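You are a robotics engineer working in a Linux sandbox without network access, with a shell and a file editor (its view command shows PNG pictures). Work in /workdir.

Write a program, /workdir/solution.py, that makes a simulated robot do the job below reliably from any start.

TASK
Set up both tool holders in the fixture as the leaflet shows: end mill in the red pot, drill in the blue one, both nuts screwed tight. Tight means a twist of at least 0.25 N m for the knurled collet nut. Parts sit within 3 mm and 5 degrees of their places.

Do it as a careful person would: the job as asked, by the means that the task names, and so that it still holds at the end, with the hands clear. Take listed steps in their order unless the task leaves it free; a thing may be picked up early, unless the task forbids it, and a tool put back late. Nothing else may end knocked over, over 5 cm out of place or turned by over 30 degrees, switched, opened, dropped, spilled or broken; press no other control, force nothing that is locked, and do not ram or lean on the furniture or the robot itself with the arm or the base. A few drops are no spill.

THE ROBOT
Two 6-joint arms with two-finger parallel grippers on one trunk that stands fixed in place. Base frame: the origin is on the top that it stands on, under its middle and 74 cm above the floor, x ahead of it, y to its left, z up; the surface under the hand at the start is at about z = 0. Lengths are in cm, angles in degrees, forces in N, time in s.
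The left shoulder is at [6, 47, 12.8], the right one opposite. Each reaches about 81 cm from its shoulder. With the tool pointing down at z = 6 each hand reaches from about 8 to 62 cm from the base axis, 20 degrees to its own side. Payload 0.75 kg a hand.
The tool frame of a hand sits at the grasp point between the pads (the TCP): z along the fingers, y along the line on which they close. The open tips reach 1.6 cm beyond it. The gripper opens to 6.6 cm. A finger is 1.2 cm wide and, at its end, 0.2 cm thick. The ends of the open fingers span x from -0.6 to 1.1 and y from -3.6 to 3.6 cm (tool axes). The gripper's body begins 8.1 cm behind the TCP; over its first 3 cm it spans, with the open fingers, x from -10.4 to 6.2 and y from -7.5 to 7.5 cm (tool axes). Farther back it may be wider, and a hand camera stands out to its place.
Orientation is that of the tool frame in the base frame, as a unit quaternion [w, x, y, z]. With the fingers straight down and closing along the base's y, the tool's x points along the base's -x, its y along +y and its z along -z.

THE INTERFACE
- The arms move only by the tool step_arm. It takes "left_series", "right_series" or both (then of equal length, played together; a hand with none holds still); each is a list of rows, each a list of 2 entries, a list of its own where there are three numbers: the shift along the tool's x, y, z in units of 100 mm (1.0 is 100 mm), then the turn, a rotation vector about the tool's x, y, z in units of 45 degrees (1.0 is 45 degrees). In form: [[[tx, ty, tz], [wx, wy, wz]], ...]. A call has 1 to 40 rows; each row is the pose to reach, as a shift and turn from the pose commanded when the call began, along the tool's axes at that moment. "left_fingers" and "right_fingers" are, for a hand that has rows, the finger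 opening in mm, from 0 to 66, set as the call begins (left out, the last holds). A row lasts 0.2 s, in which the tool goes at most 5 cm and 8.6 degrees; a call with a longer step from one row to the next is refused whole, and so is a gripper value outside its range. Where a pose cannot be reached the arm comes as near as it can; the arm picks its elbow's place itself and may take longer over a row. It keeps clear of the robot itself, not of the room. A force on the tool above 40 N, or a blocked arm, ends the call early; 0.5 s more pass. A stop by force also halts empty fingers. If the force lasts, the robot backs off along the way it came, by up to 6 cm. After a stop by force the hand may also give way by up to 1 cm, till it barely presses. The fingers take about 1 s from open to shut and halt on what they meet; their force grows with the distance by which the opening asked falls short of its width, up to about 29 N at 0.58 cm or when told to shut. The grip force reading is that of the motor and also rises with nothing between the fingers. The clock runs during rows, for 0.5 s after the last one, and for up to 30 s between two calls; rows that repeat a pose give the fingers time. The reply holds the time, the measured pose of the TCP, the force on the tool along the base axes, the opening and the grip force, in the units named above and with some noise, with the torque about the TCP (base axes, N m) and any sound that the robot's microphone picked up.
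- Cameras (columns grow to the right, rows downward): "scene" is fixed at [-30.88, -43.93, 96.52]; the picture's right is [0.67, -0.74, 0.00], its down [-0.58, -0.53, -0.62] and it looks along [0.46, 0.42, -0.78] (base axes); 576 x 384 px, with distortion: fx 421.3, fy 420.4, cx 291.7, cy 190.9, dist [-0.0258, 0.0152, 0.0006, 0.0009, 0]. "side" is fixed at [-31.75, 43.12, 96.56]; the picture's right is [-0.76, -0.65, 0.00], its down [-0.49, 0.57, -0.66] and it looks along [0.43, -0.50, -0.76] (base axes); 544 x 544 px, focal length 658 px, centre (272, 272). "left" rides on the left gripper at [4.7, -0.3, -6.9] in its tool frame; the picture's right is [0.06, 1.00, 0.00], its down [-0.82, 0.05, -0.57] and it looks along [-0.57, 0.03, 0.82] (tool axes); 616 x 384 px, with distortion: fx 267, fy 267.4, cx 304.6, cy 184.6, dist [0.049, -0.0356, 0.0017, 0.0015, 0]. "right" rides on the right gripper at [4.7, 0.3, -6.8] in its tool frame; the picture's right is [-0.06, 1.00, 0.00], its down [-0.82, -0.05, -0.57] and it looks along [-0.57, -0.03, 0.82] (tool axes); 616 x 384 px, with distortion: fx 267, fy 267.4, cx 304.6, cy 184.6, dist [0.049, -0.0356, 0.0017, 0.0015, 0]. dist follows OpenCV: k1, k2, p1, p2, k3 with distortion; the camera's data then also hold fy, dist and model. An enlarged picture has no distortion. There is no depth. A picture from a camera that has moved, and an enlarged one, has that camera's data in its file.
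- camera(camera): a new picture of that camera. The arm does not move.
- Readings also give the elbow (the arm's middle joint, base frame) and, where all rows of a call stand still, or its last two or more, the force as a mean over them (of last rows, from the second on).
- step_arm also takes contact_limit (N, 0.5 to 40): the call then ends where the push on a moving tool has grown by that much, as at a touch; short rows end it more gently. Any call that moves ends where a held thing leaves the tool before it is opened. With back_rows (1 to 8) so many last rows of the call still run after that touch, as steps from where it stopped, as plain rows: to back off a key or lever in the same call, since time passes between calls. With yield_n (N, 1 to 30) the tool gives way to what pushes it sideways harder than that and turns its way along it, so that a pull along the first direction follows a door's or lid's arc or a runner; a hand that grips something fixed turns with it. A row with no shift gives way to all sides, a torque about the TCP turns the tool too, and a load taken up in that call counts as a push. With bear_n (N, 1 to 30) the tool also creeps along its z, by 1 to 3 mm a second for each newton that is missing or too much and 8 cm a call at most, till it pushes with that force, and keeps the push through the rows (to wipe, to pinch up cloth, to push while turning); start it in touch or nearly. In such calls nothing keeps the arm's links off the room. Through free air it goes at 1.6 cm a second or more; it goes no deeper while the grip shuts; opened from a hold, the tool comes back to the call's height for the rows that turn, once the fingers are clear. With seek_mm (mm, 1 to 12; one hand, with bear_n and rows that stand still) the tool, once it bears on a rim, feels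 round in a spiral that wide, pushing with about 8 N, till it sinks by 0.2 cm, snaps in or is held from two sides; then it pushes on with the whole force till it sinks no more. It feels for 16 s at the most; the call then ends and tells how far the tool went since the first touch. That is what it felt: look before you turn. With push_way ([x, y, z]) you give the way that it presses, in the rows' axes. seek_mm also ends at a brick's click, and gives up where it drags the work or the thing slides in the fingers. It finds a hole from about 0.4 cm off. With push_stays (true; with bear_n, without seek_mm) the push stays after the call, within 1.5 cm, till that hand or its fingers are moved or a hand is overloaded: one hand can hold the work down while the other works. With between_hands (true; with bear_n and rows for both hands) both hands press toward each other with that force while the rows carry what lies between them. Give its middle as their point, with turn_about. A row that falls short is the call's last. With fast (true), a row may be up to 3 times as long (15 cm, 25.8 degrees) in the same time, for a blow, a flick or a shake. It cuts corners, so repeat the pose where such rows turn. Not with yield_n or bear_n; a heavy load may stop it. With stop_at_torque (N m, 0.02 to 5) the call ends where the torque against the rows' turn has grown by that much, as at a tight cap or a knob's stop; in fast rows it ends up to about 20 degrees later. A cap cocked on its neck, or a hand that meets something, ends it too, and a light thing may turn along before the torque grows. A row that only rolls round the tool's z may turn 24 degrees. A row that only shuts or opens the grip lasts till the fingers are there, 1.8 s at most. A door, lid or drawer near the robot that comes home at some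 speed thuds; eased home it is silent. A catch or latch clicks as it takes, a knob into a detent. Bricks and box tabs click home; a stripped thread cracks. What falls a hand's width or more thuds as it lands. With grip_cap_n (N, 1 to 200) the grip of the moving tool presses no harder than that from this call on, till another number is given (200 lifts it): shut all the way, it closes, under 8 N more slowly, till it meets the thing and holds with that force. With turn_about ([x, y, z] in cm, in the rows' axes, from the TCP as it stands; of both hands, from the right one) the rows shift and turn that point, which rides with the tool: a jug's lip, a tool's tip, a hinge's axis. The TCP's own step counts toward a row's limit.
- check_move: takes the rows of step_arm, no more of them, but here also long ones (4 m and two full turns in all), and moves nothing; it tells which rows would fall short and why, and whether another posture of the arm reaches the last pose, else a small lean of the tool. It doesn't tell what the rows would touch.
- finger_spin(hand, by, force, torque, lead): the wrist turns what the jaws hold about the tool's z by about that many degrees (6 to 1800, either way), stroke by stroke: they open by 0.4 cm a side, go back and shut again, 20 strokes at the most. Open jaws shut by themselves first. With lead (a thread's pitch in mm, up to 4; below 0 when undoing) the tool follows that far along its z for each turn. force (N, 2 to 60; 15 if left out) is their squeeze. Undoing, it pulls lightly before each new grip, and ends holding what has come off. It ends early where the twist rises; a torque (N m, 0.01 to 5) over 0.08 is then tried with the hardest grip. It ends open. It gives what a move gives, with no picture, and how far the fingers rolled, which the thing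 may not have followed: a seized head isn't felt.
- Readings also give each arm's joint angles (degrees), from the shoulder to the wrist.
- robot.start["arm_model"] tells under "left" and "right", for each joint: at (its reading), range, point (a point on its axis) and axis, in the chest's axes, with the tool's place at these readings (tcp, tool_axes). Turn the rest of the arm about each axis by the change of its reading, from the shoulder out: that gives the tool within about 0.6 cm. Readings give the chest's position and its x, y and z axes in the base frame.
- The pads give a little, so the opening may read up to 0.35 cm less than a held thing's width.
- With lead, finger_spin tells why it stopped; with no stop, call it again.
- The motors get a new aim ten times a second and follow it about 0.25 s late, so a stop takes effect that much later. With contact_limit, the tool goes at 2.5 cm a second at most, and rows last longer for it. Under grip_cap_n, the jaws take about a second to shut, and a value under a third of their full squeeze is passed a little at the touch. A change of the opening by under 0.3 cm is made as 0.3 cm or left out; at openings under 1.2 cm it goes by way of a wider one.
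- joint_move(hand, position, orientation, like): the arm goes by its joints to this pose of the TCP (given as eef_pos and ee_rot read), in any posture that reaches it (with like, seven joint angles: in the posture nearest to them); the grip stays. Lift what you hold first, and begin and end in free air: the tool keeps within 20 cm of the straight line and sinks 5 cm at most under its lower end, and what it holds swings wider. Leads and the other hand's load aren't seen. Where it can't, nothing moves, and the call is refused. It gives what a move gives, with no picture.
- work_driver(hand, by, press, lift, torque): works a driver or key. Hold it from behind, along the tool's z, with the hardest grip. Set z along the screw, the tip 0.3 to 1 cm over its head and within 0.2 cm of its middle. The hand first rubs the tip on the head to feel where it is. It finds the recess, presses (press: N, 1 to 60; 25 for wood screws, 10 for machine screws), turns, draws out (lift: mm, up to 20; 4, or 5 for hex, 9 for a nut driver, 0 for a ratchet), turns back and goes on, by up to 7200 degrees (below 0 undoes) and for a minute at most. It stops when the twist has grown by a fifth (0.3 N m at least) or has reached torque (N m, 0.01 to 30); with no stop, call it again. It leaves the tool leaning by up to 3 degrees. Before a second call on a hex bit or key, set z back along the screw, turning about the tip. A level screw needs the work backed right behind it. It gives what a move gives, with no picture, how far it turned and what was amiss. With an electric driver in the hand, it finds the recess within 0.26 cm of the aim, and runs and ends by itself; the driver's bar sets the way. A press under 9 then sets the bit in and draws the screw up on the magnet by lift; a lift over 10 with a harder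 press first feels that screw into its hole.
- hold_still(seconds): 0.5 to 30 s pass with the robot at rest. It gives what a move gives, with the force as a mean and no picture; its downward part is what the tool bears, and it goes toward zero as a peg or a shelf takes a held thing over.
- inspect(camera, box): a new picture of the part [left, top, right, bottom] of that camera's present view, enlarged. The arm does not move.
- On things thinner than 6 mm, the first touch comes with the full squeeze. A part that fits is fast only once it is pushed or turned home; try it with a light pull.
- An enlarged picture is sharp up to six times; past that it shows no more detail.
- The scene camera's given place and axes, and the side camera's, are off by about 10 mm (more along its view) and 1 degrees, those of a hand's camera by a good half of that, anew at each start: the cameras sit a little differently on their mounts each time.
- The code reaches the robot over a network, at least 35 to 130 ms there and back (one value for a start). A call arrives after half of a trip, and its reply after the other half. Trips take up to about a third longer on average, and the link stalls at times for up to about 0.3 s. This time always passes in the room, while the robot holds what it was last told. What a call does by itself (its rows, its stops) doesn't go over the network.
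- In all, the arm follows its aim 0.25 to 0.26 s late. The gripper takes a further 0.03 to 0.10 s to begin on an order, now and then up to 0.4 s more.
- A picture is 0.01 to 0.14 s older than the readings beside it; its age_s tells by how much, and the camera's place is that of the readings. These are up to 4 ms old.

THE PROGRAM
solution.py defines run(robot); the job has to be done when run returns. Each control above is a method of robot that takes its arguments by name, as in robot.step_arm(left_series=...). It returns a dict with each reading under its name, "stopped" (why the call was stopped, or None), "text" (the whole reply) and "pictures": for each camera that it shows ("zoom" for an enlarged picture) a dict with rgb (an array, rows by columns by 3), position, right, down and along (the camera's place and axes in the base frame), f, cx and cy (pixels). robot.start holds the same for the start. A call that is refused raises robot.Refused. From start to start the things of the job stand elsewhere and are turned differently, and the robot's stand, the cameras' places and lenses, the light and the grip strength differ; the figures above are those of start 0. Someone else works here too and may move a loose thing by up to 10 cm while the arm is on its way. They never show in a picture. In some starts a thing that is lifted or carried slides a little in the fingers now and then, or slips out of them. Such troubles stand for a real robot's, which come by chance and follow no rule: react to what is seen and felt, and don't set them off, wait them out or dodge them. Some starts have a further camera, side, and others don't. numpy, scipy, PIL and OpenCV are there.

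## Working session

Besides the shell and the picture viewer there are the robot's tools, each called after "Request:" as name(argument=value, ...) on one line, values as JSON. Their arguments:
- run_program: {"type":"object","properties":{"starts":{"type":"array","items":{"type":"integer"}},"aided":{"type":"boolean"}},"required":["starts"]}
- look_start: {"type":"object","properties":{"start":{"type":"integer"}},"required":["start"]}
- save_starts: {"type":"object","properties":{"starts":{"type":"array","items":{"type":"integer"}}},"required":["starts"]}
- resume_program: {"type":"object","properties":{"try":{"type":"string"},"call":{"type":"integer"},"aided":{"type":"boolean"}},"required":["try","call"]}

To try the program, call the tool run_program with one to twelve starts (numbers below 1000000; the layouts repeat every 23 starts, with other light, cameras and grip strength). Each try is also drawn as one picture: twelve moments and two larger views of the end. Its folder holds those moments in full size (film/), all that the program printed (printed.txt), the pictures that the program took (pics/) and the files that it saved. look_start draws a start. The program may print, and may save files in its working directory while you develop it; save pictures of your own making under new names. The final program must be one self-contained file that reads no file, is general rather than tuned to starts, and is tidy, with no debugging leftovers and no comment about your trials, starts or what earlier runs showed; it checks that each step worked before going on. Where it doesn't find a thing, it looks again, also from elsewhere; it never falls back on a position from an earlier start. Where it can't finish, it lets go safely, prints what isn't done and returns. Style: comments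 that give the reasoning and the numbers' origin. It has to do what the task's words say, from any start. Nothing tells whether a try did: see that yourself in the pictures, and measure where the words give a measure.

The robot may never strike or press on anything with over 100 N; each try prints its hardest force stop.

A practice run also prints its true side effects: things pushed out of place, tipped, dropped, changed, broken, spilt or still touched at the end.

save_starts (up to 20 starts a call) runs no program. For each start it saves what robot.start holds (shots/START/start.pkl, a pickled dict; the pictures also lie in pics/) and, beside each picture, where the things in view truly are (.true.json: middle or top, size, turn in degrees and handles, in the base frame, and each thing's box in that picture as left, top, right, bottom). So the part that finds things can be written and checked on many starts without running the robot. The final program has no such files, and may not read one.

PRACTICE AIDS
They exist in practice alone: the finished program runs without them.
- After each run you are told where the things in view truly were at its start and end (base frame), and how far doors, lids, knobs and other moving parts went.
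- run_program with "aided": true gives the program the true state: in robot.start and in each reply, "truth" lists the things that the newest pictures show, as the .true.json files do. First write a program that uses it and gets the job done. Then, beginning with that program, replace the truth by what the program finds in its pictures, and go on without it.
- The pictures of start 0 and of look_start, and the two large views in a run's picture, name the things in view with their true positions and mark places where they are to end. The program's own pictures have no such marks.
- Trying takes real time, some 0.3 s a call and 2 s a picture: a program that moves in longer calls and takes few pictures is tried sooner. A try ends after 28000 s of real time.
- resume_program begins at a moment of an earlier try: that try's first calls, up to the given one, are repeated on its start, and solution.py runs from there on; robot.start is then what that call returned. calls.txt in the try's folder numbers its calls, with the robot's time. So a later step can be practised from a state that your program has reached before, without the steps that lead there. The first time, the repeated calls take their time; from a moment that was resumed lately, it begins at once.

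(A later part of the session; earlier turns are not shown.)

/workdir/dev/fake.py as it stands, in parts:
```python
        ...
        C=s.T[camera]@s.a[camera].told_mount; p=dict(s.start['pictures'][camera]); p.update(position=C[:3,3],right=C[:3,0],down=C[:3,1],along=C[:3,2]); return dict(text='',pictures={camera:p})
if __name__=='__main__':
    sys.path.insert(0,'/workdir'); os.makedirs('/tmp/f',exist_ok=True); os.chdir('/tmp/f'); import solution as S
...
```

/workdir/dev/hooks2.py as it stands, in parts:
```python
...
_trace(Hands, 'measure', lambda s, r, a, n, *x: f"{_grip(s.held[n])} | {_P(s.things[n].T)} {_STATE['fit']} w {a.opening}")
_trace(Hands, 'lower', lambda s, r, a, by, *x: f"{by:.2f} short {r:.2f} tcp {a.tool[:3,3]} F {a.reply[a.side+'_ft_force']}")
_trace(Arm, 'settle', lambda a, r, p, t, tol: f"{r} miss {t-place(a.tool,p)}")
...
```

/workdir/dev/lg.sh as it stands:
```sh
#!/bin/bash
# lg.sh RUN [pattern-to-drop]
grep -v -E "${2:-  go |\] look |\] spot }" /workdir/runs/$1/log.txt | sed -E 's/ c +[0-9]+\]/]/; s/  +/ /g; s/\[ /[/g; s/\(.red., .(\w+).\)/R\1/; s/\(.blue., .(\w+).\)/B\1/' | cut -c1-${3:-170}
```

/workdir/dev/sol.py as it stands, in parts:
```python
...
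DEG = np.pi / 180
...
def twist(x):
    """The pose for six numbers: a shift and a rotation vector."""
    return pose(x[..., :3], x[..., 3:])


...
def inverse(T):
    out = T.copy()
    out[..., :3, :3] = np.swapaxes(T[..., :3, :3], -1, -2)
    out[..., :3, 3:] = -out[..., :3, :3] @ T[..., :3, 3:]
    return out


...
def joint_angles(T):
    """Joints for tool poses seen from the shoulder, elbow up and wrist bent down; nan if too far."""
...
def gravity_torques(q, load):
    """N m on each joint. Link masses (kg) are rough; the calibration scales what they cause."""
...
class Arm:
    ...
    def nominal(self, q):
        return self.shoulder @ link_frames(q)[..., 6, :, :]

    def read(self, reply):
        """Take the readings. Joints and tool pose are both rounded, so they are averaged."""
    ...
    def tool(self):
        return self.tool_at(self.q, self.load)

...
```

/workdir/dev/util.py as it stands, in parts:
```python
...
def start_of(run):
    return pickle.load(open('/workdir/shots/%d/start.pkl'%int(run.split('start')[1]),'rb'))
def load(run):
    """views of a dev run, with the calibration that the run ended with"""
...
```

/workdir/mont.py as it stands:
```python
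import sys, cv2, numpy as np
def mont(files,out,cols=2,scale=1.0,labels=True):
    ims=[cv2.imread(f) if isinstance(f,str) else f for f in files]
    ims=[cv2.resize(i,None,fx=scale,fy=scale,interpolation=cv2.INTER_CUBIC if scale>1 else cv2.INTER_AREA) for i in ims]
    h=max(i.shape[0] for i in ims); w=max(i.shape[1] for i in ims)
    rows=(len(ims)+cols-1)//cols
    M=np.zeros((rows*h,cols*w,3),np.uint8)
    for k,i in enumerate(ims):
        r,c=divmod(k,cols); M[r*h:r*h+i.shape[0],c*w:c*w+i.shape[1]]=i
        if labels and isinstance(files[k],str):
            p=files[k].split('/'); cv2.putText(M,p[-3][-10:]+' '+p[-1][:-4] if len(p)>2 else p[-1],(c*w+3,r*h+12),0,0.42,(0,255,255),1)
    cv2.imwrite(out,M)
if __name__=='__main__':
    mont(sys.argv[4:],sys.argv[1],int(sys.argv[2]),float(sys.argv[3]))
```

```bash
cd /workdir; for s in 3 16; do grep -v -E "\] spot " runs/015_start$s/log.txt | sed -E 's/ c +[0-9]+\]/]/; s/  +/ /g' | grep -B12 -m1 STUCK | cut -c1-190; echo; done; dev/lg.sh 015_start11 | sed -n '3,24p'
```

```text
[ 25 71.6] go l v 8 tcp [ 8.93 13.26 12.15] err [ 0.07 -0.16 -0.22] dq [ 0.01 0.75 -0.56 0.11 0.3 -0.2 ] F [ 1. -2. -11.] M -0.02
[ 26 71.6] look 11 left tcp [ 9.06 13.27 12.19] q [-80. 21. 88. -7. 106. 1.] anch True (0.85, 87, 0.05)
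[ 26 71.6] measure foot [-5.15 -0.17 6.87] slant -42.0 side 1.1 | [ 8.33 12.68 3.65] tilt 9.7 (0.62, 168, 0.05) w 4.52
[ 27 80.0] go l v 15 tcp [13.71 -7.89 18.74] err [ 0.27 0.16 -1.02] dq [ 0.17 0.59 0.56 0.55 -0.12 0.08] F [ 5. -15. -6.] M 0.13
[ 28 80.0] look 12 left tcp [13.68 -7.88 18.77] q [ -71. 20. 79. -37. 58. -118.] anch True (0.93, 179, 0.12)
[ 28 80.0] measure foot [-5.16 -0.27 6.86] slant -42.0 side 1.5 | [13.48 -8.4 10.2 ] tilt 1.3 (0.54, 164, 0.07) w 4.52
[ 29 82.2] go l v 5 tcp [13.59 -8.14 19.85] err [ 0.19 -0.09 0.09] dq [ 0.1 0.26 -0.67 0.43 0.37 -0.39] F [ -1. 0. -11.] M 0.08
[ 30 82.2] look 13 left tcp [13.61 -8.23 19.89] q [ -71. 20. 77. -37. 59. -119.] anch True (0.91, 195, 0.02)
[ 30 82.2] measure foot [-5.16 -0.24 6.86] slant -42.0 side 1.4 | [13.32 -8.88 11.33] tilt 0.3 (0.68, 126, 0.04) w 4.52
[ 31 84.4] go l v 4 tcp [13.38 -7.78 19.09] err [-0.07 0.31 -0.67] dq [ 0.09 -0.02 1.13 -0.31 -0.14 0.53] F [ 5. -14. -4.] M 0.04
[ 32 86.3] go l v 4 tcp [13.53 -8.33 20.3 ] err [ 0.06 -0.25 0.59] dq [ 0.01 -0.05 -0.78 -0.09 -0.01 -0.09] F [ 0. 0. -11.] M 0.11
[ 32 86.3] settle False miss [-0.08 0.36 -0.56]
[ 32 86.3] STUCK the holder for the blue pot cannot be lined up

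[ 44 111.4] go l v 8 tcp [32.72 17.68 5.8 ] err [-0.09 0.1 -0.05] dq [ 0.13 -0.14 0.23 -0.39 -0.08 0.17] F [ 1. -0. -12.] M -0.05
[ 45 111.4] look 18 left tcp [32.75 17.64 5.79] q [ -55. 13. 109. 20. 58. -101.] anch False (0.0, 0, 0.0)
[ 45 111.4] measure foot [-7.22 -0.04 3.54] slant -69.6 side 0.3 | [39.89 21.22 4.89] tilt 89.3 (0.69, 271, 0.25) w 4.55
[ 46 117.4] go l v 15 tcp [13.06 -7.79 18.5 ] err [-0.08 0.15 -0.71] dq [-0.04 0.45 0.21 0.65 0.22 0.35] F [ 1. -2. -2.] M -0.28
[ 47 117.4] look 19 left tcp [13.12 -7.82 18.59] q [-61. 28. 81. -77. 73. -79.] anch True (0.72, 233, 0.13)
[ 47 117.4] measure foot [-7.21 -0.06 3.55] slant -69.4 side 0.4 | [12.57 -8.24 10.59] tilt 0.8 (0.64, 269, 0.14) w 4.55
[ 48 119.8] go l v 5 tcp [13.21 -7.98 19.04] err [ 0.07 -0.04 -0.16] dq [-0.04 0.09 -0.23 0.63 -0.24 -0.19] F [ -1. -0. -12.] M 0.23
[ 49 119.8] look 20 left tcp [13.3 -8.03 19.05] q [-61. 28. 81. -77. 73. -79.] anch True (0.75, 233, 0.03)
[ 49 119.8] measure foot [-7.2 -0.04 3.56] slant -69.5 side 0.3 | [12.76 -8.51 11.05] tilt 0.6 (0.67, 269, 0.08) w 4.55
[ 50 121.6] go l v 4 tcp [13.13 -8.02 19.56] err [-0.04 -0.05 0.35] dq [-0.07 -0.36 0.08 -0.29 -0.27 0.4 ] F [ 5. -9. -9.] M 0.22
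[ 51 123.2] go l v 4 tcp [12.9 -7.63 18.87] err [-0.15 0.24 -0.35] dq [ 0.01 -0.03 0.83 -0.27 0.2 0.14] F [ 7. -15. -6.] M 0.01
[ 51 123.2] settle False miss [ 0.26 -0.3 0.32]
[ 51 123.2] STUCK the holder for the blue pot cannot be lined up

[20 54.8] confirm True [19.65 17.05 1.46] tilt 0.6 (0.56, 253, 0.04)
[22 59.1] settle True miss [0.07 -0.05 0.24]
[23 60.8] fingers (0,) -> 4.55 25.7 z 10.14
[25 63.4] measure foot [5.53 0.16 6.86] slant 40.3 side -1.1 | [19.58 17.05 9.94] tilt 1.0 (0.68, 228, 0.03) w 4.55
[27 69.4] measure foot [5.6 0.16 6.83] slant 40.6 side -1.2 | [22.21 -3.38 10.2 ] tilt 1.6 (0.68, 222, 0.07) w 4.55
[29 71.8] measure foot [5.59 0.17 6.83] slant 40.5 side -1.2 | [22.28 -3.72 10.83] tilt 0.5 (0.7, 229, 0.08) w 4.55
[30 73.7] settle True miss [-0.08 0.06 -0.07]
[31 76.5] lower 4.00 short -0.30 tcp [22.08 -3.68 15.8 ] F [-1.0, -1.9, -0.6]
[32 78.7] lower 3.87 short -0.27 tcp [22.09 -3.51 11.66] F [-1.2, -1.4, 0.8]
[33 80.0] fingers (4.8999999999999995,) -> 4.86 0.0 z 11.67
[34 80.9] fingers (5.6,) -> 5.56 0.2 z 11.67
[35 83.1] choose Bholder True None
[35 83.1] choose Bholder False left (5.95, 2.95, 1.2) open 5.0 foot [-5.6 0. 0.4] slant -90.0 side 0.0
[37 87.4] confirm True [13.45 2.31 2.07] tilt 89.9 (0.82, 258, 0.06)
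[40 92.6] !! step_arm None ["left hand out of reach, approached as far as the arm can: row 2 (row 2: the arm would meet the robot's body; short by 0.5 cm and 0.0 degrees)
[40 92.6] settle False miss [-0.02 0.02 -0.61]
[40 92.6] STUCK the fingers did not get down to the holder for the blue pot
[41 93.6] fingers (6.1,) -> 6.06 0.0 z 3.09
[46 105.1] choose Bholder True None
[46 105.1] choose Bholder False left (5.95, 2.95, 1.2) open 5.0 foot [-5.6 0. 0.4] slant -90.0 side 0.0
[48 113.6] confirm True [13.44 2.32 2.11] tilt 89.7 (0.63, 258, 0.14)
[51 119.0] settle True miss [0.1 0.07 -0.11]
```

```bash
cd /workdir/dev && cat > lead.py <<'E'
from util import *
def series(run,side):
    b,R=load(run); a=getattr(b,side); st=start_of(run); a.read(st); T=a.nominal(a.q); out=[]; qprev=a.q; seg=0
    loads={r['n']:r['load'] for r in R['views'] if r['side']==side}; ks=np.array(sorted(loads)); aimprev=a.q; held=0
    for n,(name,kw,r) in enumerate(R['calls'],1):
        if name=='step_arm' and side+'_series' in kw:
            P=T@twist(np.array(kw[side+'_series']).reshape(-1,6)*np.repeat([10,np.pi/4],3)); T=P[-1]; a.read(r)
            if r['stopped'] or 'out of reach' in r['text']: seg+=1; T=a.nominal(a.q); continue
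            A=np.vstack([aimprev,joint_angles(inverse(a.shoulder)@P)]); aim=A[-1]; d=np.diff(A,axis=0); way=np.zeros(6)
            for j in range(6):
                nz=np.flatnonzero(np.abs(d[:,j])>1e-4)
                if len(nz): way[j]=np.sign(d[nz[-1],j])
            load_=0.45 if a.squeeze>8 and a.opening>4.3 and a.tool[2,3]>4 else 0
            out.append(dict(n=n,seg=seg,e=(aim-a.q)/DEG,way=way,dq=(a.q-qprev)/DEG,da=(aim-aimprev)/DEG,tq=gravity_torques(a.q,load_),load=load_,q=a.q/DEG,F=r[side+'_ft_force'],rows=len(P),v=d[-min(len(d),3)]/DEG)); qprev=a.q; aimprev=aim
    return out
if __name__=='__main__':
  for run in sys.argv[3:]:
    j=int(sys.argv[2]); print(run)
    for o in series(run,sys.argv[1])[:34]: print(f"{o['n']:3d} s{o['seg']} L{o['load']:.2f} tq {o['tq'][j]:5.1f} da {o['da'][j]:6.1f} dq {o['dq'][j]:6.1f} way {o['way'][j]:2.0f} v {o['v'][j]:5.2f} e {o['e'][j]:5.2f}")
E
python3 lead.py left 2 015_start3 015_start16
```

```text
015_start3
  1 s0 L0.00 tq   3.5 da  -14.0 dq  -13.2 way -1 v -4.89 e -0.78
 11 s0 L0.00 tq   3.5 da    1.2 dq    0.7 way  1 v  4.44 e -0.22
 13 s0 L0.00 tq   3.6 da   -7.2 dq   -6.8 way -1 v -1.21 e -0.63
 15 s0 L0.00 tq   3.7 da   40.6 dq   39.7 way  1 v  1.27 e  0.26
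 17 s0 L0.00 tq   3.4 da  -61.6 dq  -61.1 way -1 v -0.46 e -0.21
 18 s0 L0.00 tq   3.5 da   11.0 dq   11.1 way  1 v  1.30 e -0.28
 20 s0 L0.00 tq   3.1 da   17.3 dq   17.5 way  1 v  2.55 e -0.43
 22 s0 L0.00 tq   2.9 da   16.4 dq   15.8 way  1 v  1.80 e  0.10
 23 s0 L0.00 tq   2.8 da    0.0 dq    0.3 way  0 v  0.00 e -0.17
 24 s0 L0.45 tq   3.5 da    0.0 dq   -0.0 way  0 v  0.00 e -0.16
 25 s0 L0.45 tq   3.7 da   -4.4 dq   -4.2 way -1 v -0.94 e -0.32
 27 s0 L0.45 tq   5.4 da   -9.2 dq   -9.1 way  1 v  1.74 e -0.43
 29 s0 L0.45 tq   5.5 da   -1.8 dq   -1.6 way -1 v -0.31 e -0.69
 31 s0 L0.45 tq   5.4 da    1.8 dq    1.4 way  1 v  0.58 e -0.26
 32 s0 L0.45 tq   5.5 da   -2.2 dq   -1.7 way -1 v -0.50 e -0.78
015_start16
  1 s0 L0.00 tq   3.5 da  -24.5 dq  -23.6 way -1 v -5.66 e -0.89
 11 s0 L0.00 tq   3.3 da  -20.0 dq  -21.4 way  1 v  7.16 e  0.55
 13 s0 L0.00 tq   3.6 da   14.5 dq   15.1 way  1 v  1.73 e -0.03
 15 s0 L0.00 tq   3.8 da   31.0 dq   31.4 way  1 v  2.56 e -0.41
 17 s0 L0.00 tq   3.4 da  -53.9 dq  -54.4 way -1 v -1.35 e  0.01
 19 s0 L0.00 tq   3.0 da   32.0 dq   32.1 way  1 v  2.66 e -0.09
 21 s0 L0.00 tq   3.0 da   20.6 dq   20.9 way  1 v  3.58 e -0.36
 23 s0 L0.00 tq   3.3 da   -1.3 dq   -1.7 way  1 v  3.55 e  0.12
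 25 s0 L0.00 tq   3.1 da    5.2 dq    5.0 way  1 v  0.48 e  0.31
 26 s0 L0.00 tq   3.0 da    0.0 dq    0.2 way  0 v  0.00 e  0.12
 27 s0 L0.00 tq   3.0 da    0.0 dq   -0.0 way  0 v  0.00 e  0.13
 28 s0 L0.45 tq   4.6 da   -8.0 dq   -6.8 way -1 v -1.07 e -1.06
 30 s0 L0.45 tq   4.7 da   19.3 dq   18.4 way  1 v  2.60 e -0.16
 32 s0 L0.00 tq   2.9 da    6.9 dq    6.4 way  1 v  0.22 e  0.36
 33 s0 L0.00 tq   2.9 da    0.0 dq    0.1 way  0 v  0.00 e  0.28
 34 s0 L0.00 tq   2.9 da    0.0 dq    0.0 way  0 v  0.00 e  0.24
 35 s0 L0.00 tq   3.3 da   -2.6 dq   -1.4 way -1 v -0.49 e -0.94
 36 s0 L0.00 tq   3.4 da  -33.4 dq  -34.3 way -1 v -3.03 e -0.10
 38 s0 L0.00 tq   3.3 da  -30.3 dq  -29.5 way -1 v -2.96 e -0.93
 40 s0 L0.00 tq   3.2 da   52.8 dq   51.3 way  1 v  2.96 e  0.62
 42 s0 L0.00 tq   2.8 da    4.0 dq    4.2 way  1 v  0.33 e  0.49
 43 s0 L0.00 tq   2.8 da    0.0 dq    0.2 way  0 v  0.00 e  0.32
 44 s0 L0.45 tq   4.2 da   -2.9 dq   -1.7 way -1 v -0.63 e -0.90
 46 s0 L0.45 tq   4.9 da  -26.7 dq  -27.7 way  1 v  2.15 e  0.15
 48 s0 L0.45 tq   4.9 da   -1.7 dq   -0.9 way -1 v -0.34 e -0.66
 50 s0 L0.45 tq   4.9 da    0.0 dq   -0.1 way  0 v  0.00 e -0.58
 51 s0 L0.45 tq   4.9 da    1.8 dq    1.4 way  1 v  0.59 e -0.21
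```

```bash
cd /workdir && dev/lg.sh 015_start11 '  go |\] look ' | sed -n '/119.0/,$p' | head -24; echo; dev/lg.sh 015_start13 | sed -n '/CHECKPOINT turn/,/Traceback/p' | cut -c1-150
```

```text
[51 119.0] settle True miss [0.1 0.07 -0.11]
[52 120.2] fingers (0,) -> 2.89 25.8 z 2.61
[53 123.0] !! step_arm stopped in row 9 (left hand): the held thing left the tool; the commanded pose is now the measured one []
[53 123.0] STUCK the left arm was stopped (stopped in row 9 (left hand): the held thing left the tool; the commanded pose is now the measured one)
[54 124.4] fingers (4.45,) -> 4.45 0.1 z 8.87
[55 126.3] spot Bholder False None None
[57 128.8] spot Bholder False (array([4.19, 5.63, 5.97]), 14) None
[59 132.3] spot Bholder False None None
[61 135.3] spot Bholder False None None
[64 150.6] spot Bholder False None None
[66 156.2] spot Bholder False None None
[68 161.8] spot Bholder False None None
[70 166.8] spot Bholder False None None
[72 171.3] spot Bholder False (array([51.95, 2.66, 1.98]), 58) None
[74 178.2] spot Bholder False None None
[76 184.6] spot Bholder False (array([51.01, 0.53, 1.51]), 110) None
[78 190.6] spot Bholder False (array([45.03, 4.99, 1.06]), 60) None
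[80 197.3] spot Bholder False (array([46.78, 4.82, 1.1 ]), 71) None
[82 203.2] spot Bholder False (array([42.92, 3.7 , 3.02]), 107) None
[84 210.2] spot Bholder False None None
[86 222.2] spot Bholder False None None
[88 230.2] spot Bholder False None None
[90 243.0] spot Bholder False None None
[93 257.8] spot Bholder False (array([-6.56, -39.8 , 7.29]), 15) None

[78 190.8] CHECKPOINT turn call 78
[82 196.5] inspect Bholder [-0.1 0.11 2.76] tilt 1.1 yaw -0.6 0.71 524
[82 196.5] [(array([13.1, -8.7, 9.3]), 0, -115.0), (array([12.9, 0.4, 9.3]), 0, 39.0)]
[91 212.1] settle True miss [-0. -0.03 0.1 ]
[92 213.5] fingers (0, 20) -> 3.18 18.3 z 14.75
[95 227.2] !! step_arm stopped in row 13 (right hand): the torque grew by the amount asked; the commanded pose is now the measured one []
[96 228.5] fingers (3.33,) -> 3.28 0.0 z 13.63
[97 229.5] fingers (4.2,) -> 4.18 0.0 z 13.63
[102 237.1] inspect Bholder [-0.01 -0.01 1.89] tilt 0.0 yaw -0.7 0.86 503
[102 237.1] [(array([13. , -8.6, 8.4]), 0, 90.0), (array([12.9, 0.4, 9.3]), 0, 39.0)]
[106 242.8] inspect Rholder [-0.05 -0.07 2.75] tilt 0.1 yaw -51.5 0.79 517
[106 242.8] [(array([13. , -8.6, 8.4]), 0, 90.0), (array([12.9, 0.4, 9.3]), 0, 39.0)]
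[116 263.2] settle True miss [-0.01 -0.04 -0.07]
[117 264.6] fingers (0, 20) -> 3.16 17.8 z 14.82
[121 282.0] fingers (3.33,) -> 3.38 0.0 z 13.99
[122 282.9] fingers (4.2,) -> 4.18 0.1 z 13.99
[127 290.9] inspect Rholder [-0.07 0.17 2.74] tilt 0.1 yaw -45.6 0.75 513
[127 290.9] [(array([13. , -8.6, 8.4]), 0, 90.0), (array([13.2, 0.5, 9.3]), 0, -144.0)]
[138 314.9] settle True miss [-0.01 0.13 0.29]
[139 316.3] fingers (0, 20) -> 3.16 18.2 z 14.79
[143 332.8] fingers (3.43,) -> 3.38 0.1 z 14.04
[144 333.6] fingers (4.2,) -> 4.18 0.1 z 14.04
[149 343.8] inspect Rholder [-0.01 0.02 1.81] tilt 0.2 yaw -42.1 0.78 494
[149 343.8] [(array([13. , -8.6, 8.4]), 0, 90.0), (array([13. , 0.4, 8.4]), 0, 90.0)]
[157 364.2] CHECKPOINT collet call 157
[157 364.2] choose Bcollet True right (2.75, 2.53, 0.5) open 4.5 foot [0.35 0. 3.85] slant 0.0 side 0.0
[159 374.9] confirm True [10.31 -33.11 -0.01] tilt 0.1 (0.65, 192, 0.03)
[160 377.3] !! step_arm None ["right hand out of reach, approached as far as the arm can: row 7 (row 7: the arm would meet the robot's body; short by 
[160 377.3] STUCK the right arm was stopped (out of reach)
[161 379.0] fingers (4.7,) -> 4.78 0.1 z 4.94
[166 387.3] choose Bcollet True right (2.75, 2.53, 0.5) open 4.5 foot [-0.13 0. 3.81] slant -10.0 side 0.0
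[168 391.6] confirm True [2.06 -34.2 -0. ] tilt 0.1 (0.56, 145, 0.05)
[169 394.6] settle True miss [0.03 -0.08 -0.08]
[170 395.8] fingers (0,) -> 2.42 29.7 z 3.83
[172 397.6] measure foot [-0.12 -0.06 3.95] slant -9.9 side 1.5 | [2.22 -34.2 2.8 ] tilt 1.5 (0.71, 165, 0.19) w 2.42
[174 402.0] measure foot [-0.03 0.04 3.8 ] slant -9.6 side 0.1 | [13. -8.73 15.69] tilt 1.3 (0.69, 163, 0.03) w 2.42
[178 408.6] settle True miss [0.01 -0.02 -0.14]
[179 411.4] lower 2.84 short 0.02 tcp [13.36 -8.15 16.67] F [0.2, 3.1, 4.6]
[180 413.5] fingers (2.77,) -> 2.82 0.0 z 16.65
[181 414.6] fingers (3.53,) -> 3.52 0.0 z 16.65
[186 422.3] inspect Bcollet [0.06 0.07 12.71] tilt 1.4 yaw -3.7 0.61 303
[186 422.3] [(array([13. , -8.6, 14.3]), 0, 161.0)]
[186 422.3] choose Rcollet True right (2.75, 2.53, 0.5) open 4.5 foot [0.35 0. 3.85] slant 0.0 side 0.0
[188 428.7] confirm True [13.38 -20.16 0.77] tilt 0.2 (0.7, 173, 0.03)
[189 431.6] settle True miss [0.03 0.01 -0.2 ]
[190 432.8] fingers (0,) -> 2.36 29.9 z 4.77
[192 434.6] measure foot [0.33 0.06 3.97] slant 0.0 side -0.3 | [13.3 -20.21 3.76] tilt 0.2 (0.73, 171, 0.1) w 2.36
[194 439.2] measure foot [0.36 0.05 4.17] slant -0.0 side 0.0 | [13.35 0.34 15.49] tilt 0.3 (0.69, 176, 0.0) w 2.36
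[198 446.8] settle True miss [0. 0.02 -0.06]
[199 449.2] lower 2.76 short 0.35 tcp [13.22 0.58 17.42] F [2.2, 13.9, 0.8]
[200 450.5] fingers (2.71,) -> 2.68 0.1 z 17.42
[201 451.5] fingers (3.53,) -> 3.56 0.2 z 17.42
[206 458.3] inspect Rcollet [-0. -0.1 12.62] tilt 1.6 yaw 0.9 0.55 321
[206 458.3] [(array([13. , 0.4, 14.3]), 0, -35.0)]
[206 458.3] CHECKPOINT cutter call 206
[206 458.3] choose Bcutter True right (6.2, 0.8, 1.0) open 2.8 foot [0.35 0. 6.8 ] slant 0.0 side 0.0
[208 467.1] confirm True [25.77 -28.19 0.85] tilt 0.2 (0.77, 98, 0.05)
[209 469.7] settle True miss [0.07 0.04 -0.04]
[210 470.9] fingers (0,) -> 0.66 29.8 z 7.66
[212 472.7] measure foot [0.13 0.02 7.04] slant -1.2 side 0.5 | [25.8 -28.1 3.5] tilt 1.3 (0.68, 105, 0.05) w 0.66
[214 482.3] measure foot [0.2 0.04 6.89] slant -1.2 side 0.2 | [13.35 -8.55 16.91] tilt 0.1 (0.8, 79, 0.06) w 0.66
[222 495.5] settle True miss [-0.01 0.08 -0.18]
[223 495.5] measure foot [0.2 0.02 6.82] slant -1.6 side 0.5 | [13.21 -8.73 16.94] tilt 1.0 (0.61, 103, 0.11) w 0.66
[224 498.3] lower 1.80 short 0.25 tcp [13.32 -8.46 22.2 ] F [2.6, 13.1, 5.4]
[225 498.3] measure foot [-0.08 -0.07 6.66] slant -5.9 side 1.8 | [13.34 -8.4 15.54] tilt 5.9 (0.48, 85, 0.1) w 0.66
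[226 501.4] lower 2.54 short 0.19 tcp [13.31 -8.43 19.85] F [-0.1, 0.6, 3.6]
[227 502.8] fingers (1.01,) -> 1.06 0.0 z 19.72
[228 503.8] fingers (1.8,) -> 1.76 0.1 z 19.69
[229 506.0] Traceback (most recent call last):
```

```bash
cd /workdir && ls && wc -l src/*.py dev/*.py && cat build.py && cat src/00_head.py src/10_geom.py
```

```text
build.py
dev
exp
mont.py
pics
runs
shots
solution.py
src
start0
v
    18 src/00_head.py
    70 src/10_geom.py
   221 src/20_solids.py
   122 src/25_shapes.py
   277 src/30_vision.py
   353 src/40_arm.py
   373 src/50_bench.py
   302 src/60_hands.py
   108 src/70_job.py
    47 dev/data.py
     9 dev/ed.py
    21 dev/fake.py
    64 dev/hooks.py
    46 dev/hooks2.py
    19 dev/lead.py
    20 dev/scenes.py
    50 dev/shape.py
  1860 dev/sol.py
     9 dev/t0.py
    20 dev/t1.py
    12 dev/t10.py
    11 dev/t11.py
    11 dev/t12.py
    24 dev/t13.py
     6 dev/t14.py
    16 dev/t15.py
    11 dev/t16.py
    16 dev/t17.py
     8 dev/t2.py
    11 dev/t3.py
    24 dev/t4.py
    13 dev/t5.py
     8 dev/t6.py
    23 dev/t7.py
    28 dev/t8.py
    10 dev/t9.py
    57 dev/util.py
    33 dev/x_all.py
    22 dev/x_hold.py
     7 dev/x_survey.py
    38 dev/x_zoom.py
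  4398 total
import sys,glob
src='\n\n'.join(open(f).read().rstrip('\n')+'\n' for f in sorted(glob.glob('/workdir/src/*.py')))
open('/workdir/dev/sol.py','w').write(src)
extra=sys.argv[1:] 
if extra==['lib']: sys.exit()
if extra!=['final']:
    for f in ['dev/hooks.py','dev/hooks2.py']+extra: src+='\n\n'+open('/workdir/'+f).read()
open('/workdir/solution.py','w').write(src)
print(len(src.splitlines()),'lines')
"""Set up two tool holders in the tightening fixture, in the order of the leaflet.

Lengths are in cm and angles in radians unless a name or comment says otherwise. A pose is a
4x4 matrix. The world frame is the robot's base frame, with the table top at z = 0.
"""
from collections import namedtuple
from contextlib import suppress
from functools import cached_property, lru_cache
from itertools import product

import cv2
import numpy as np
from scipy.spatial import ConvexHull
from scipy.spatial.transform import Rotation

DEG = np.pi / 180
X, Y, Z = np.eye(3)
RNG = np.random.default_rng(0)
# ---------------------------------------------------------------------------------------------
# Poses. All of these take stacks of arguments as well as single ones.
# ---------------------------------------------------------------------------------------------

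def unit(v):
    return v / (np.linalg.norm(v, axis=-1, keepdims=True) + 1e-12)


def pose(shift=(0, 0, 0), turn=(0, 0, 0)):
    """The pose with this origin and this rotation vector."""
    shift, turn = np.broadcast_arrays(np.asarray(shift, float), np.asarray(turn, float))
    T = np.zeros(shift.shape[:-1] + (4, 4))
    R = Rotation.from_rotvec(turn.reshape(-1, 3).copy()).as_matrix()
    T[..., :3, :3] = R.reshape(shift.shape + (3,))
    T[..., :3, 3] = shift
    T[..., 3, 3] = 1
    return T


def spin(axis, angle):
    return pose(turn=np.multiply.outer(angle, axis))


def twist(x):
    """The pose for six numbers: a shift and a rotation vector."""
    return pose(x[..., :3], x[..., 3:])


def untwist(T):
    turn = Rotation.from_matrix(T[..., :3, :3].reshape(-1, 3, 3)).as_rotvec()
    return np.concatenate([T[..., :3, 3], turn.reshape(T.shape[:-2] + (3,))], -1)


def inverse(T):
    out = T.copy()
    out[..., :3, :3] = np.swapaxes(T[..., :3, :3], -1, -2)
    out[..., :3, 3:] = -out[..., :3, :3] @ T[..., :3, 3:]
    return out


def rotate(T, vectors):
    return np.asarray(vectors, float) @ np.swapaxes(T[..., :3, :3], -1, -2)


def place(T, points):
    """Points, given in the frame T, in the frame that T is given in."""
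    points = np.asarray(points, float)
    return rotate(T, points) + (T[..., None, :3, 3] if points.ndim > 1 else T[..., :3, 3])


def aligning(a, b):
    """The smallest turn that takes direction a to direction b."""
    axis = np.cross(a, b)
    return pose(turn=unit(axis) * np.arctan2(np.linalg.norm(axis), a @ b))


def angle_between(a, b):
    return np.arccos(np.clip((unit(a) * unit(b)).sum(-1), -1, 1))


def heading(v):
    return np.arctan2(v[..., 1], v[..., 0])


def wrap(angle, period=2 * np.pi):
    return (angle + period / 2) % period - period / 2


def grid(*axes):
    return np.stack(np.meshgrid(*axes, indexing='ij'), -1).reshape(-1, len(axes))
```

```bash
cd /workdir && cat src/20_solids.py src/25_shapes.py
```

```text
# ---------------------------------------------------------------------------------------------
# Solids. One description serves to predict pictures, to fit edges and to keep clear.
# ---------------------------------------------------------------------------------------------

# How each surface looks next to the table top, which cancels a camera's gain and colour cast:
# mean and spread of log(red/green), log(blue/green) and log brightness, less the table's.
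PAINTS = {
    'table': ((0.00, 0.00, -0.05), (0.04, 0.03, 0.28)),
    'steel': ((0.24, 0.09, 0.30), (0.05, 0.04, 0.45)),
    'mirror': ((0.22, 0.05, -0.05), (0.10, 0.07, 0.35)),  # upright steel, showing what is below
    'black': ((0.24, 0.11, -0.75), (0.06, 0.05, 0.38)),
    'cream': ((0.31, -0.05, 0.35), (0.03, 0.03, 0.35)),
    'red': ((1.05, -0.02, -0.55), (0.35, 0.08, 0.38)),
    'blue': ((-0.20, 0.55, -0.50), (0.26, 0.20, 0.35)),
    'gold': ((0.37, -0.50, -0.10), (0.10, 0.22, 0.30)),
    'violet': ((0.28, 0.16, -0.40), (0.06, 0.07, 0.33)),
    # The last three may show any colour in places: the leaflet has pictures of the parts on it.
    'paper': ((0.27, 0.06, 0.40), (0.03, 0.03, 0.35)),
    'bore': ((0.26, 0.07, -0.50), (0.06, 0.10, 0.60)),
    'other': ((0.22, 0.08, -0.20), (0.15, 0.15, 0.80)),
}
PAINT = {name: i for i, name in enumerate(PAINTS)}


def line_points(a, b, step):
    """Rows of point and direction along a straight edge."""
    count = int(np.clip(np.linalg.norm(b - a) / step, 1, 30))
    along = (np.arange(count)[:, None] + 0.5) / count
    return np.c_[a + along * (b - a), np.tile(unit(b - a), (count, 1))]


class Hull:
    """The convex hull of some corners."""
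    cone = (0, 0, 1e3, 0)

    def __init__(self, paint, corners):
        self.paint = paint
        self.corners = np.array(corners, float)
        self.planes = np.unique(ConvexHull(self.corners).equations.round(6), axis=0)

    def creases(self, step):
        on = np.abs(self.corners @ self.planes[:, :3].T + self.planes[:, 3]) < 1e-3
        return [line_points(self.corners[i], self.corners[j], step)
                for i in range(len(on)) for j in range(i) if (on[i] & on[j]).sum() > 1]

    def limbs(self, eye, step):
        return []


def block(paint, xs, ys, zs):
    return Hull(paint, grid(xs, ys, zs))


class Drum:
    """An upright cone or cylinder from (z, radius) low to high, perhaps cut off by a plane."""

    def __init__(self, paint, low, high, x=0.0, y=0.0, cut=None, rims=(True, True)):
        self.paint, self.ends, self.rims = paint, (low, high), rims
        slope = (high[1] - low[1]) / (high[0] - low[0])
        self.cone = (x, y, low[1] - slope * low[0], slope)
        self.planes = np.array([(0, 0, -1, low[0]), (0, 0, 1, -high[0])] + ([cut] if cut else []))
        self.corners = np.vstack([grid((x - r, x + r), (y - r, y + r), (z,)) for z, r in self.ends])

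    def rim(self, end, angles):
        z, r = self.ends[end]
        c, s = np.cos(angles), np.sin(angles)
        return np.c_[self.cone[0] + r * c, self.cone[1] + r * s, 0 * c + z, -s, c, 0 * c]

    def uncut(self, rows):
        return rows[(rows[:, :3] @ self.planes[:, :3].T + self.planes[:, 3] < 1e-6).all(1)]

    def creases(self, step):
        counts = [max(int(2 * np.pi * r / step), 8) for z, r in self.ends]
        rows = [self.uncut(self.rim(end, np.arange(n) * 2 * np.pi / n))
                for end, n in enumerate(counts) if self.rims[end]]
        if len(self.planes) > 2 and rows:
            cut = self.planes[2]
            angles = heading(cut) + np.arccos(-cut[3] / self.ends[0][1]) * np.array([1, -1])
            (a, b), (c, d) = self.rim(0, angles)[:, :3], self.rim(1, angles)[:, :3]
            rows += [line_points(*ends, step / 2) for ends in ((a, b), (c, d), (a, c), (b, d))]
        return rows

    def limbs(self, eye, step):
        """The two lines where rays from the eye graze the mantle."""
        x, y, radius, slope = self.cone
        off = eye - (x, y, 0)
        cosine = (radius + slope * eye[2]) / (np.hypot(off[0], off[1]) + 1e-9)
        if abs(cosine) >= 1 or self.ends[1][0] - self.ends[0][0] < step / 2:
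            return []
        angles = heading(off) + np.arccos(cosine) * np.array([1, -1])
        return [self.uncut(line_points(a[:3], b[:3], step))
                for a, b in zip(self.rim(0, angles), self.rim(1, angles))]


def lathe(paint, profile, **more):
    """Drums along a profile of (z, radius) corners."""
    return [Drum(paint, a, b, rims=(i == 0 or profile[i - 1][0] == a[0], True), **more)
            for i, (a, b) in enumerate(zip(profile, profile[1:])) if b[0] > a[0]]


def mouth(paint, z, radius, **more):
    """The opening of a bore, which for the eye is a disc on the face."""
    return Drum(paint, (z - 0.004, radius), (z + 0.004, radius), rims=(False, True), **more)


def sphere_points(count):
    i = np.arange(count) + 0.5
    z, angle = 1 - 2 * i / count, i * np.pi * (3 - 5 ** 0.5)
    return np.c_[np.sqrt(1 - z * z) * np.cos(angle), np.sqrt(1 - z * z) * np.sin(angle), z]


BEARINGS = sphere_points(160)  # 16 degrees apart: a solid looks much the same within that.


class Solid:
    """A union of convex pieces; step is the spacing of the points along its edges."""

    def __init__(self, pieces, step=0.5):
        self.pieces, self.step = pieces, step
        sides = max(len(p.planes) for p in pieces)
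        planes = np.array([np.resize(p.planes, (sides, 4)) for p in pieces])
        self.normals = planes[..., :3].transpose(1, 2, 0)
        self.offsets = planes[..., 3].T[:, None]
        self.cones = np.array([p.cone for p in pieces], float).T
        self.paints = np.array([PAINT[p.paint] for p in pieces])
        corners = np.vstack([p.corners for p in pieces])
        self.low, self.high = corners.min(0), corners.max(0)
        self.middle = (self.low + self.high) / 2
        self.radius = np.linalg.norm(self.high - self.middle)

    def gap(self, points):
        """Distance from the surface, below 0 inside; it errs on the small side off corners."""
        gaps = np.linalg.norm(points - np.clip(points, self.low, self.high), axis=-1)
        near = gaps < 4
        P = points[near]
        x, y, radius, slope = self.cones
        mantle = np.hypot(P[:, :1] - x, P[:, 1:2] - y) - radius - slope * P[:, 2:]
        faces = (P @ self.normals + self.offsets).max(0)
        exact = np.maximum(faces, mantle / np.hypot(1, slope)).min(1)
        gaps[near] = np.where(gaps[near] > 0, np.maximum(exact, gaps[near]), exact)
        return gaps

    def cast(self, eye, rays, shrink=0.0):
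        """Distance to the first hit along each unit ray (inf for none), and the paint there."""
        depth, paint = np.full(len(rays), np.inf), np.zeros(len(rays), int)
        off = self.middle - eye
        near = off @ off - np.maximum(rays @ off, 0) ** 2 < self.radius ** 2
        D = rays[near]
        rate = D @ self.normals + 1e-12
        t = -((eye @ self.normals)[:, None] + self.offsets + shrink) / rate
        enter = np.where(rate < 0, t, -np.inf).max(0)
        leave = np.where(rate > 0, t, np.inf).min(0)
        x, y, radius, slope = self.cones
        x, y, radius = eye[0] - x, eye[1] - y, radius + slope * eye[2] - shrink
        widen = slope * D[:, 2:]
        a = D[:, :1] ** 2 + D[:, 1:2] ** 2 - widen ** 2 + 1e-12
        b = x * D[:, :1] + y * D[:, 1:2] - radius * widen
        square = b * b - a * (x * x + y * y - radius ** 2)
        root = np.sqrt(np.maximum(square, 0))
        enter = np.maximum(enter, np.where((a > 0) | (widen > 0), (-b - root) / a, -np.inf))
        leave = np.minimum(leave, np.where((a > 0) | (widen < 0), (-b + root) / a, np.inf))
        enter[(enter >= leave) | (leave < 0)] = np.inf
        depth[near], paint[near] = enter.min(1), self.paints[enter.argmin(1)]
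        return depth, paint

    @cached_property
    def creases(self):
        return np.vstack([rows for p in self.pieces for rows in p.creases(self.step)])

    def hides(self, eye, points):
        reach = np.linalg.norm(points - eye, axis=1)
        return self.cast(eye, unit(points - eye), shrink=0.012)[0] < reach

    def outline(self, eye):
        """Rows of point and direction on the edges that are seen from the eye."""
        limbs = [rows for p in self.pieces for rows in p.limbs(eye, self.step)]
        rows = np.vstack([self.creases] + limbs)
        return rows[~self.hides(eye, rows[:, :3])]

    @cached_property
    def glimpses(self):
        """From each bearing: 64 surface points, their paints, 64 edge rows and the area shown."""
        out = []
        for bearing in BEARINGS:
            eye = self.middle + bearing * max(20, 3 * self.radius)
            side = unit(np.cross(bearing, Z if abs(bearing[2]) < 0.99 else X))
            axes = np.array([side, np.cross(bearing, side)])
            spread = (grid(*zip(self.low, self.high)) - self.middle) @ axes.T
            size = spread.max(0) * 1.1
            rays = unit(self.middle + (grid(*[np.linspace(-1, 1, 24)] * 2) * size) @ axes - eye)
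            depth, paint = self.cast(eye, rays)
            hit = np.flatnonzero(depth < np.inf)
            pick = np.resize(RNG.permutation(hit), 64)
            edges = self.outline(eye)
            out.append((eye + rays[pick] * depth[pick, None], paint[pick],
                        edges[np.resize(RNG.permutation(len(edges)), 64)],
                        size.prod() * len(hit)))
        points, paints, edges, area = map(np.array, zip(*out))
        return points, paints, edges, area / area.mean()


class Thing:
    """A solid at a pose in the world."""

    def __init__(self, solid, T=np.eye(4)):
        self.solid, self.T = solid, T

    @property
    def middle(self):
        return place(self.T, self.solid.middle)

    def gap(self, points):
        return self.solid.gap(place(inverse(self.T), points))

    def cast(self, eye, rays):
        back = inverse(self.T)
        return self.solid.cast(place(back, eye), rotate(back, rays))

    def hides(self, eye, points):
        back = inverse(self.T)
        return self.solid.hides(place(back, eye), place(back, points))
# ---------------------------------------------------------------------------------------------
# The things of the job. Sizes were measured by fitting these solids to close-up pictures.
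# A turned part has its z along its axis, with z = 0 at the end that goes down.
# ---------------------------------------------------------------------------------------------

POT_X = {'red': -4.5, 'blue': 4.5}


def make_fixture():
    """A plate with a label, and two pots, each with a coloured band and two keys along x."""
    pieces = [block('black', (-9.98, 9.98), (-5.5, 5.5), (0.34, 1.47)),
              block('paper', (-3.23, 3.23), (-5.07, -3.73), (1.466, 1.474))]
    for colour, x in POT_X.items():
        pieces += [Drum('mirror', (1.47, 3.1), (5.45, 3.1), x),
                   Drum(colour, (5.45, 3.1), (8.25, 3.1), x, rims=(False, True)),
                   Drum('steel', (8.25, 3.1), (8.95, 3.1), x, rims=(False, True)),
                   mouth('bore', 8.95, 1.6, x=x)]
        pieces += [block('black', (x + s * 1.8, x + s * 2.85), (-0.71, 0.71), (8.95, 9.9))
                   for s in (1, -1)]
    return Solid(pieces, 0.6)


def make_holder():
    """Pull stud, 7:24 taper, grooved flange with two slots along x, and threaded nose."""
    pieces = lathe('black', [(0, 0.22), (0.33, 0.55), (0.55, 0.55), (0.75, 0.35), (1.86, 0.35),
                             (1.86, 0.74), (2.4, 0.74)])
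    pieces += [Drum('steel', (2.4, 0.88), (7.23, 1.6)),
               Drum('black', (7.23, 1.6), (9.21, 1.6), rims=(False, False))]
    for cut in ((0, 1, 0, 0.8), (0, -1, 0, 0.8)):
        pieces += [Drum('black', (7.23, 2.3), (8.0, 2.3), cut=cut),
                   Drum('black', (8.0, 1.95), (8.71, 1.95), cut=cut, rims=(False, False)),
                   Drum('black', (8.71, 2.3), (9.21, 2.3), cut=cut)]
    pieces += lathe('steel', [(9.21, 1.6), (11.45, 1.6), (12.9, 1.58)])
    return Solid(pieces + [mouth('bore', 12.9, 1.28)], 0.3)


def make_collet(colour, hole):
    """An 8 degree cone, a coloured band and a chamfered face."""
    return Solid([Drum('mirror', (0, 0.95), (2.24, 1.26), rims=(True, False)),
                  Drum(colour, (2.24, 1.265), (3.16, 1.265)),
                  Drum('steel', (3.16, 1.26), (3.4, 1.0), rims=(False, True)),
                  mouth('bore', 3.4, hole + 0.12), mouth('bore', 0, hole)], 0.15)


def make_cutter(paint, radius, length):
    """A plain shank and coated flutes, whose notched end has no clean rim."""
    return Solid([Drum('mirror', (0, radius), (4.3, radius)),
                  Drum(paint, (4.3, radius), (length, radius), rims=(False, False))], 0.15)


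def make_nut():
    return Solid(lathe('black', [(0, 2.06), (1.93, 2.06), (2.4, 1.8)])
                 + [mouth('bore', 2.4, 0.956), mouth('bore', 0, 1.6)], 0.2)


def make_stand():
    pieces = [block('cream', (-4.52, 4.52), (-8.54, 8.54), (0.2, 1.17))]
    for y in (4.22, -4.22):
        pieces += [Drum('cream', (1.17, 2.3), (8.62, 2.3), y=y), mouth('bore', 8.62, 1.64, y=y)]
    return Solid(pieces, 0.6)


def make_board():
    return Solid([block('cream', (-6.76, 6.76), (-9.51, 9.51), (0.3, 2.05))], 0.6)


def make_leaflet():
    """A card that faces -y and leans on a prop."""
    def sheet(*ends):
        return Hull('paper', [(x, y + d, z) for x in (-21.1, 21.1) for y, z in ends for d in (0, 0.2)])

    return Solid([sheet((-9.3, 0), (5.4, 26.6)), sheet((10.8, 0), (0.5, 17.4))], 1.5)


FIXTURE, HOLDER, NUT = make_fixture(), make_holder(), make_nut()
STAND, BOARD, LEAFLET = make_stand(), make_board(), make_leaflet()
COLLETS = {'red': make_collet('red', 0.6), 'blue': make_collet('blue', 0.4)}
CUTTERS = {'red': make_cutter('violet', 0.6, 8.3), 'blue': make_cutter('gold', 0.4, 8.2)}

# Where the board holds each kind of part. Its two ends look alike, so both are listed.
BOARD_PLACES = {'collet': grid((-3.5, 3.5), (-6.2, 6.2), (0.8,)), 'nut': grid((-3.5, 3.5), (0,), (2.08,)),
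                'cutter': grid((-3.5, 3.5), (-6.8, 6.8), (0.8,))}

TABLE = Thing(Solid([block('table', (-22, 58), (-65, 58), (-5, 0))]))
# What is fixed round the robot: the two walls, the lamp on the left one, the mast between the
# arms and the arms' own feet. All as seen by the fixed cameras, rounded outward.
ROOM = [Thing(Solid([piece])) for piece in (
    block('other', (-60, 70), (56.5, 70), (0, 100)),
    block('other', (56.5, 70), (-100, 70), (0, 100)),
    block('other', (-14, 0), (50, 58), (40, 100)),
    Drum('other', (0, 4.7), (5, 4.7)),
    Drum('other', (5, 4.2), (11, 3.2)),
    Hull('other', np.vstack([grid((-3.2, 1.8), (-2.3, 2.3), (9,)), grid((-19, -13), (-3, 3), (57,))])),
    block('other', (-20, -1), (-9, 9), (58, 78)))]
FEET = [Thing(Solid([Drum('other', (0, 10.3), (1, 10.3)), Drum('other', (1, 6.5), (10, 6.5)),
                     block('other', (-21, -6), (-5.5, 5.5), (0, 5.5))]), pose((6, y, 0)))
        for y in (47, -47)]


def finger_corners(back):
    """Cross-section of the +y finger, that far behind its tip, for a shut gripper."""
    return grid((-0.1 - 0.364 * back, 0.9 + 0.196 * back), (0.101 * back, 0.169 + 0.445 * back), (1.6 - back,))


def make_fingers(opening):
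    corners = np.vstack([finger_corners(0), finger_corners(8)]) + (0, opening / 2, 0)
    flare = grid((-1, 2.3), (0.6, 5.5), (-3.6, -6)) + (0, opening / 2, 0)
    return Solid([Hull('black', c * (1, s, 1)) for s in (1, -1) for c in (corners, flare)])


class FingerEdges:
    """The finger edges that the hand's camera sees sharply, for finding where the camera sits."""
    middle = np.zeros(3)

    def __init__(self, opening):
        tip = finger_corners(0)
        lines = [(tip[0], tip[2]), (tip[0], finger_corners(5)[0]), (tip[3], finger_corners(2.5)[3])]
        self.rows = np.vstack([line_points(*((np.array(ends) + (0, opening / 2, 0)) * (1, s, 1)), 0.15)
                               for ends in lines for s in (1, -1)])

    def outline(self, eye):
        return self.rows
```

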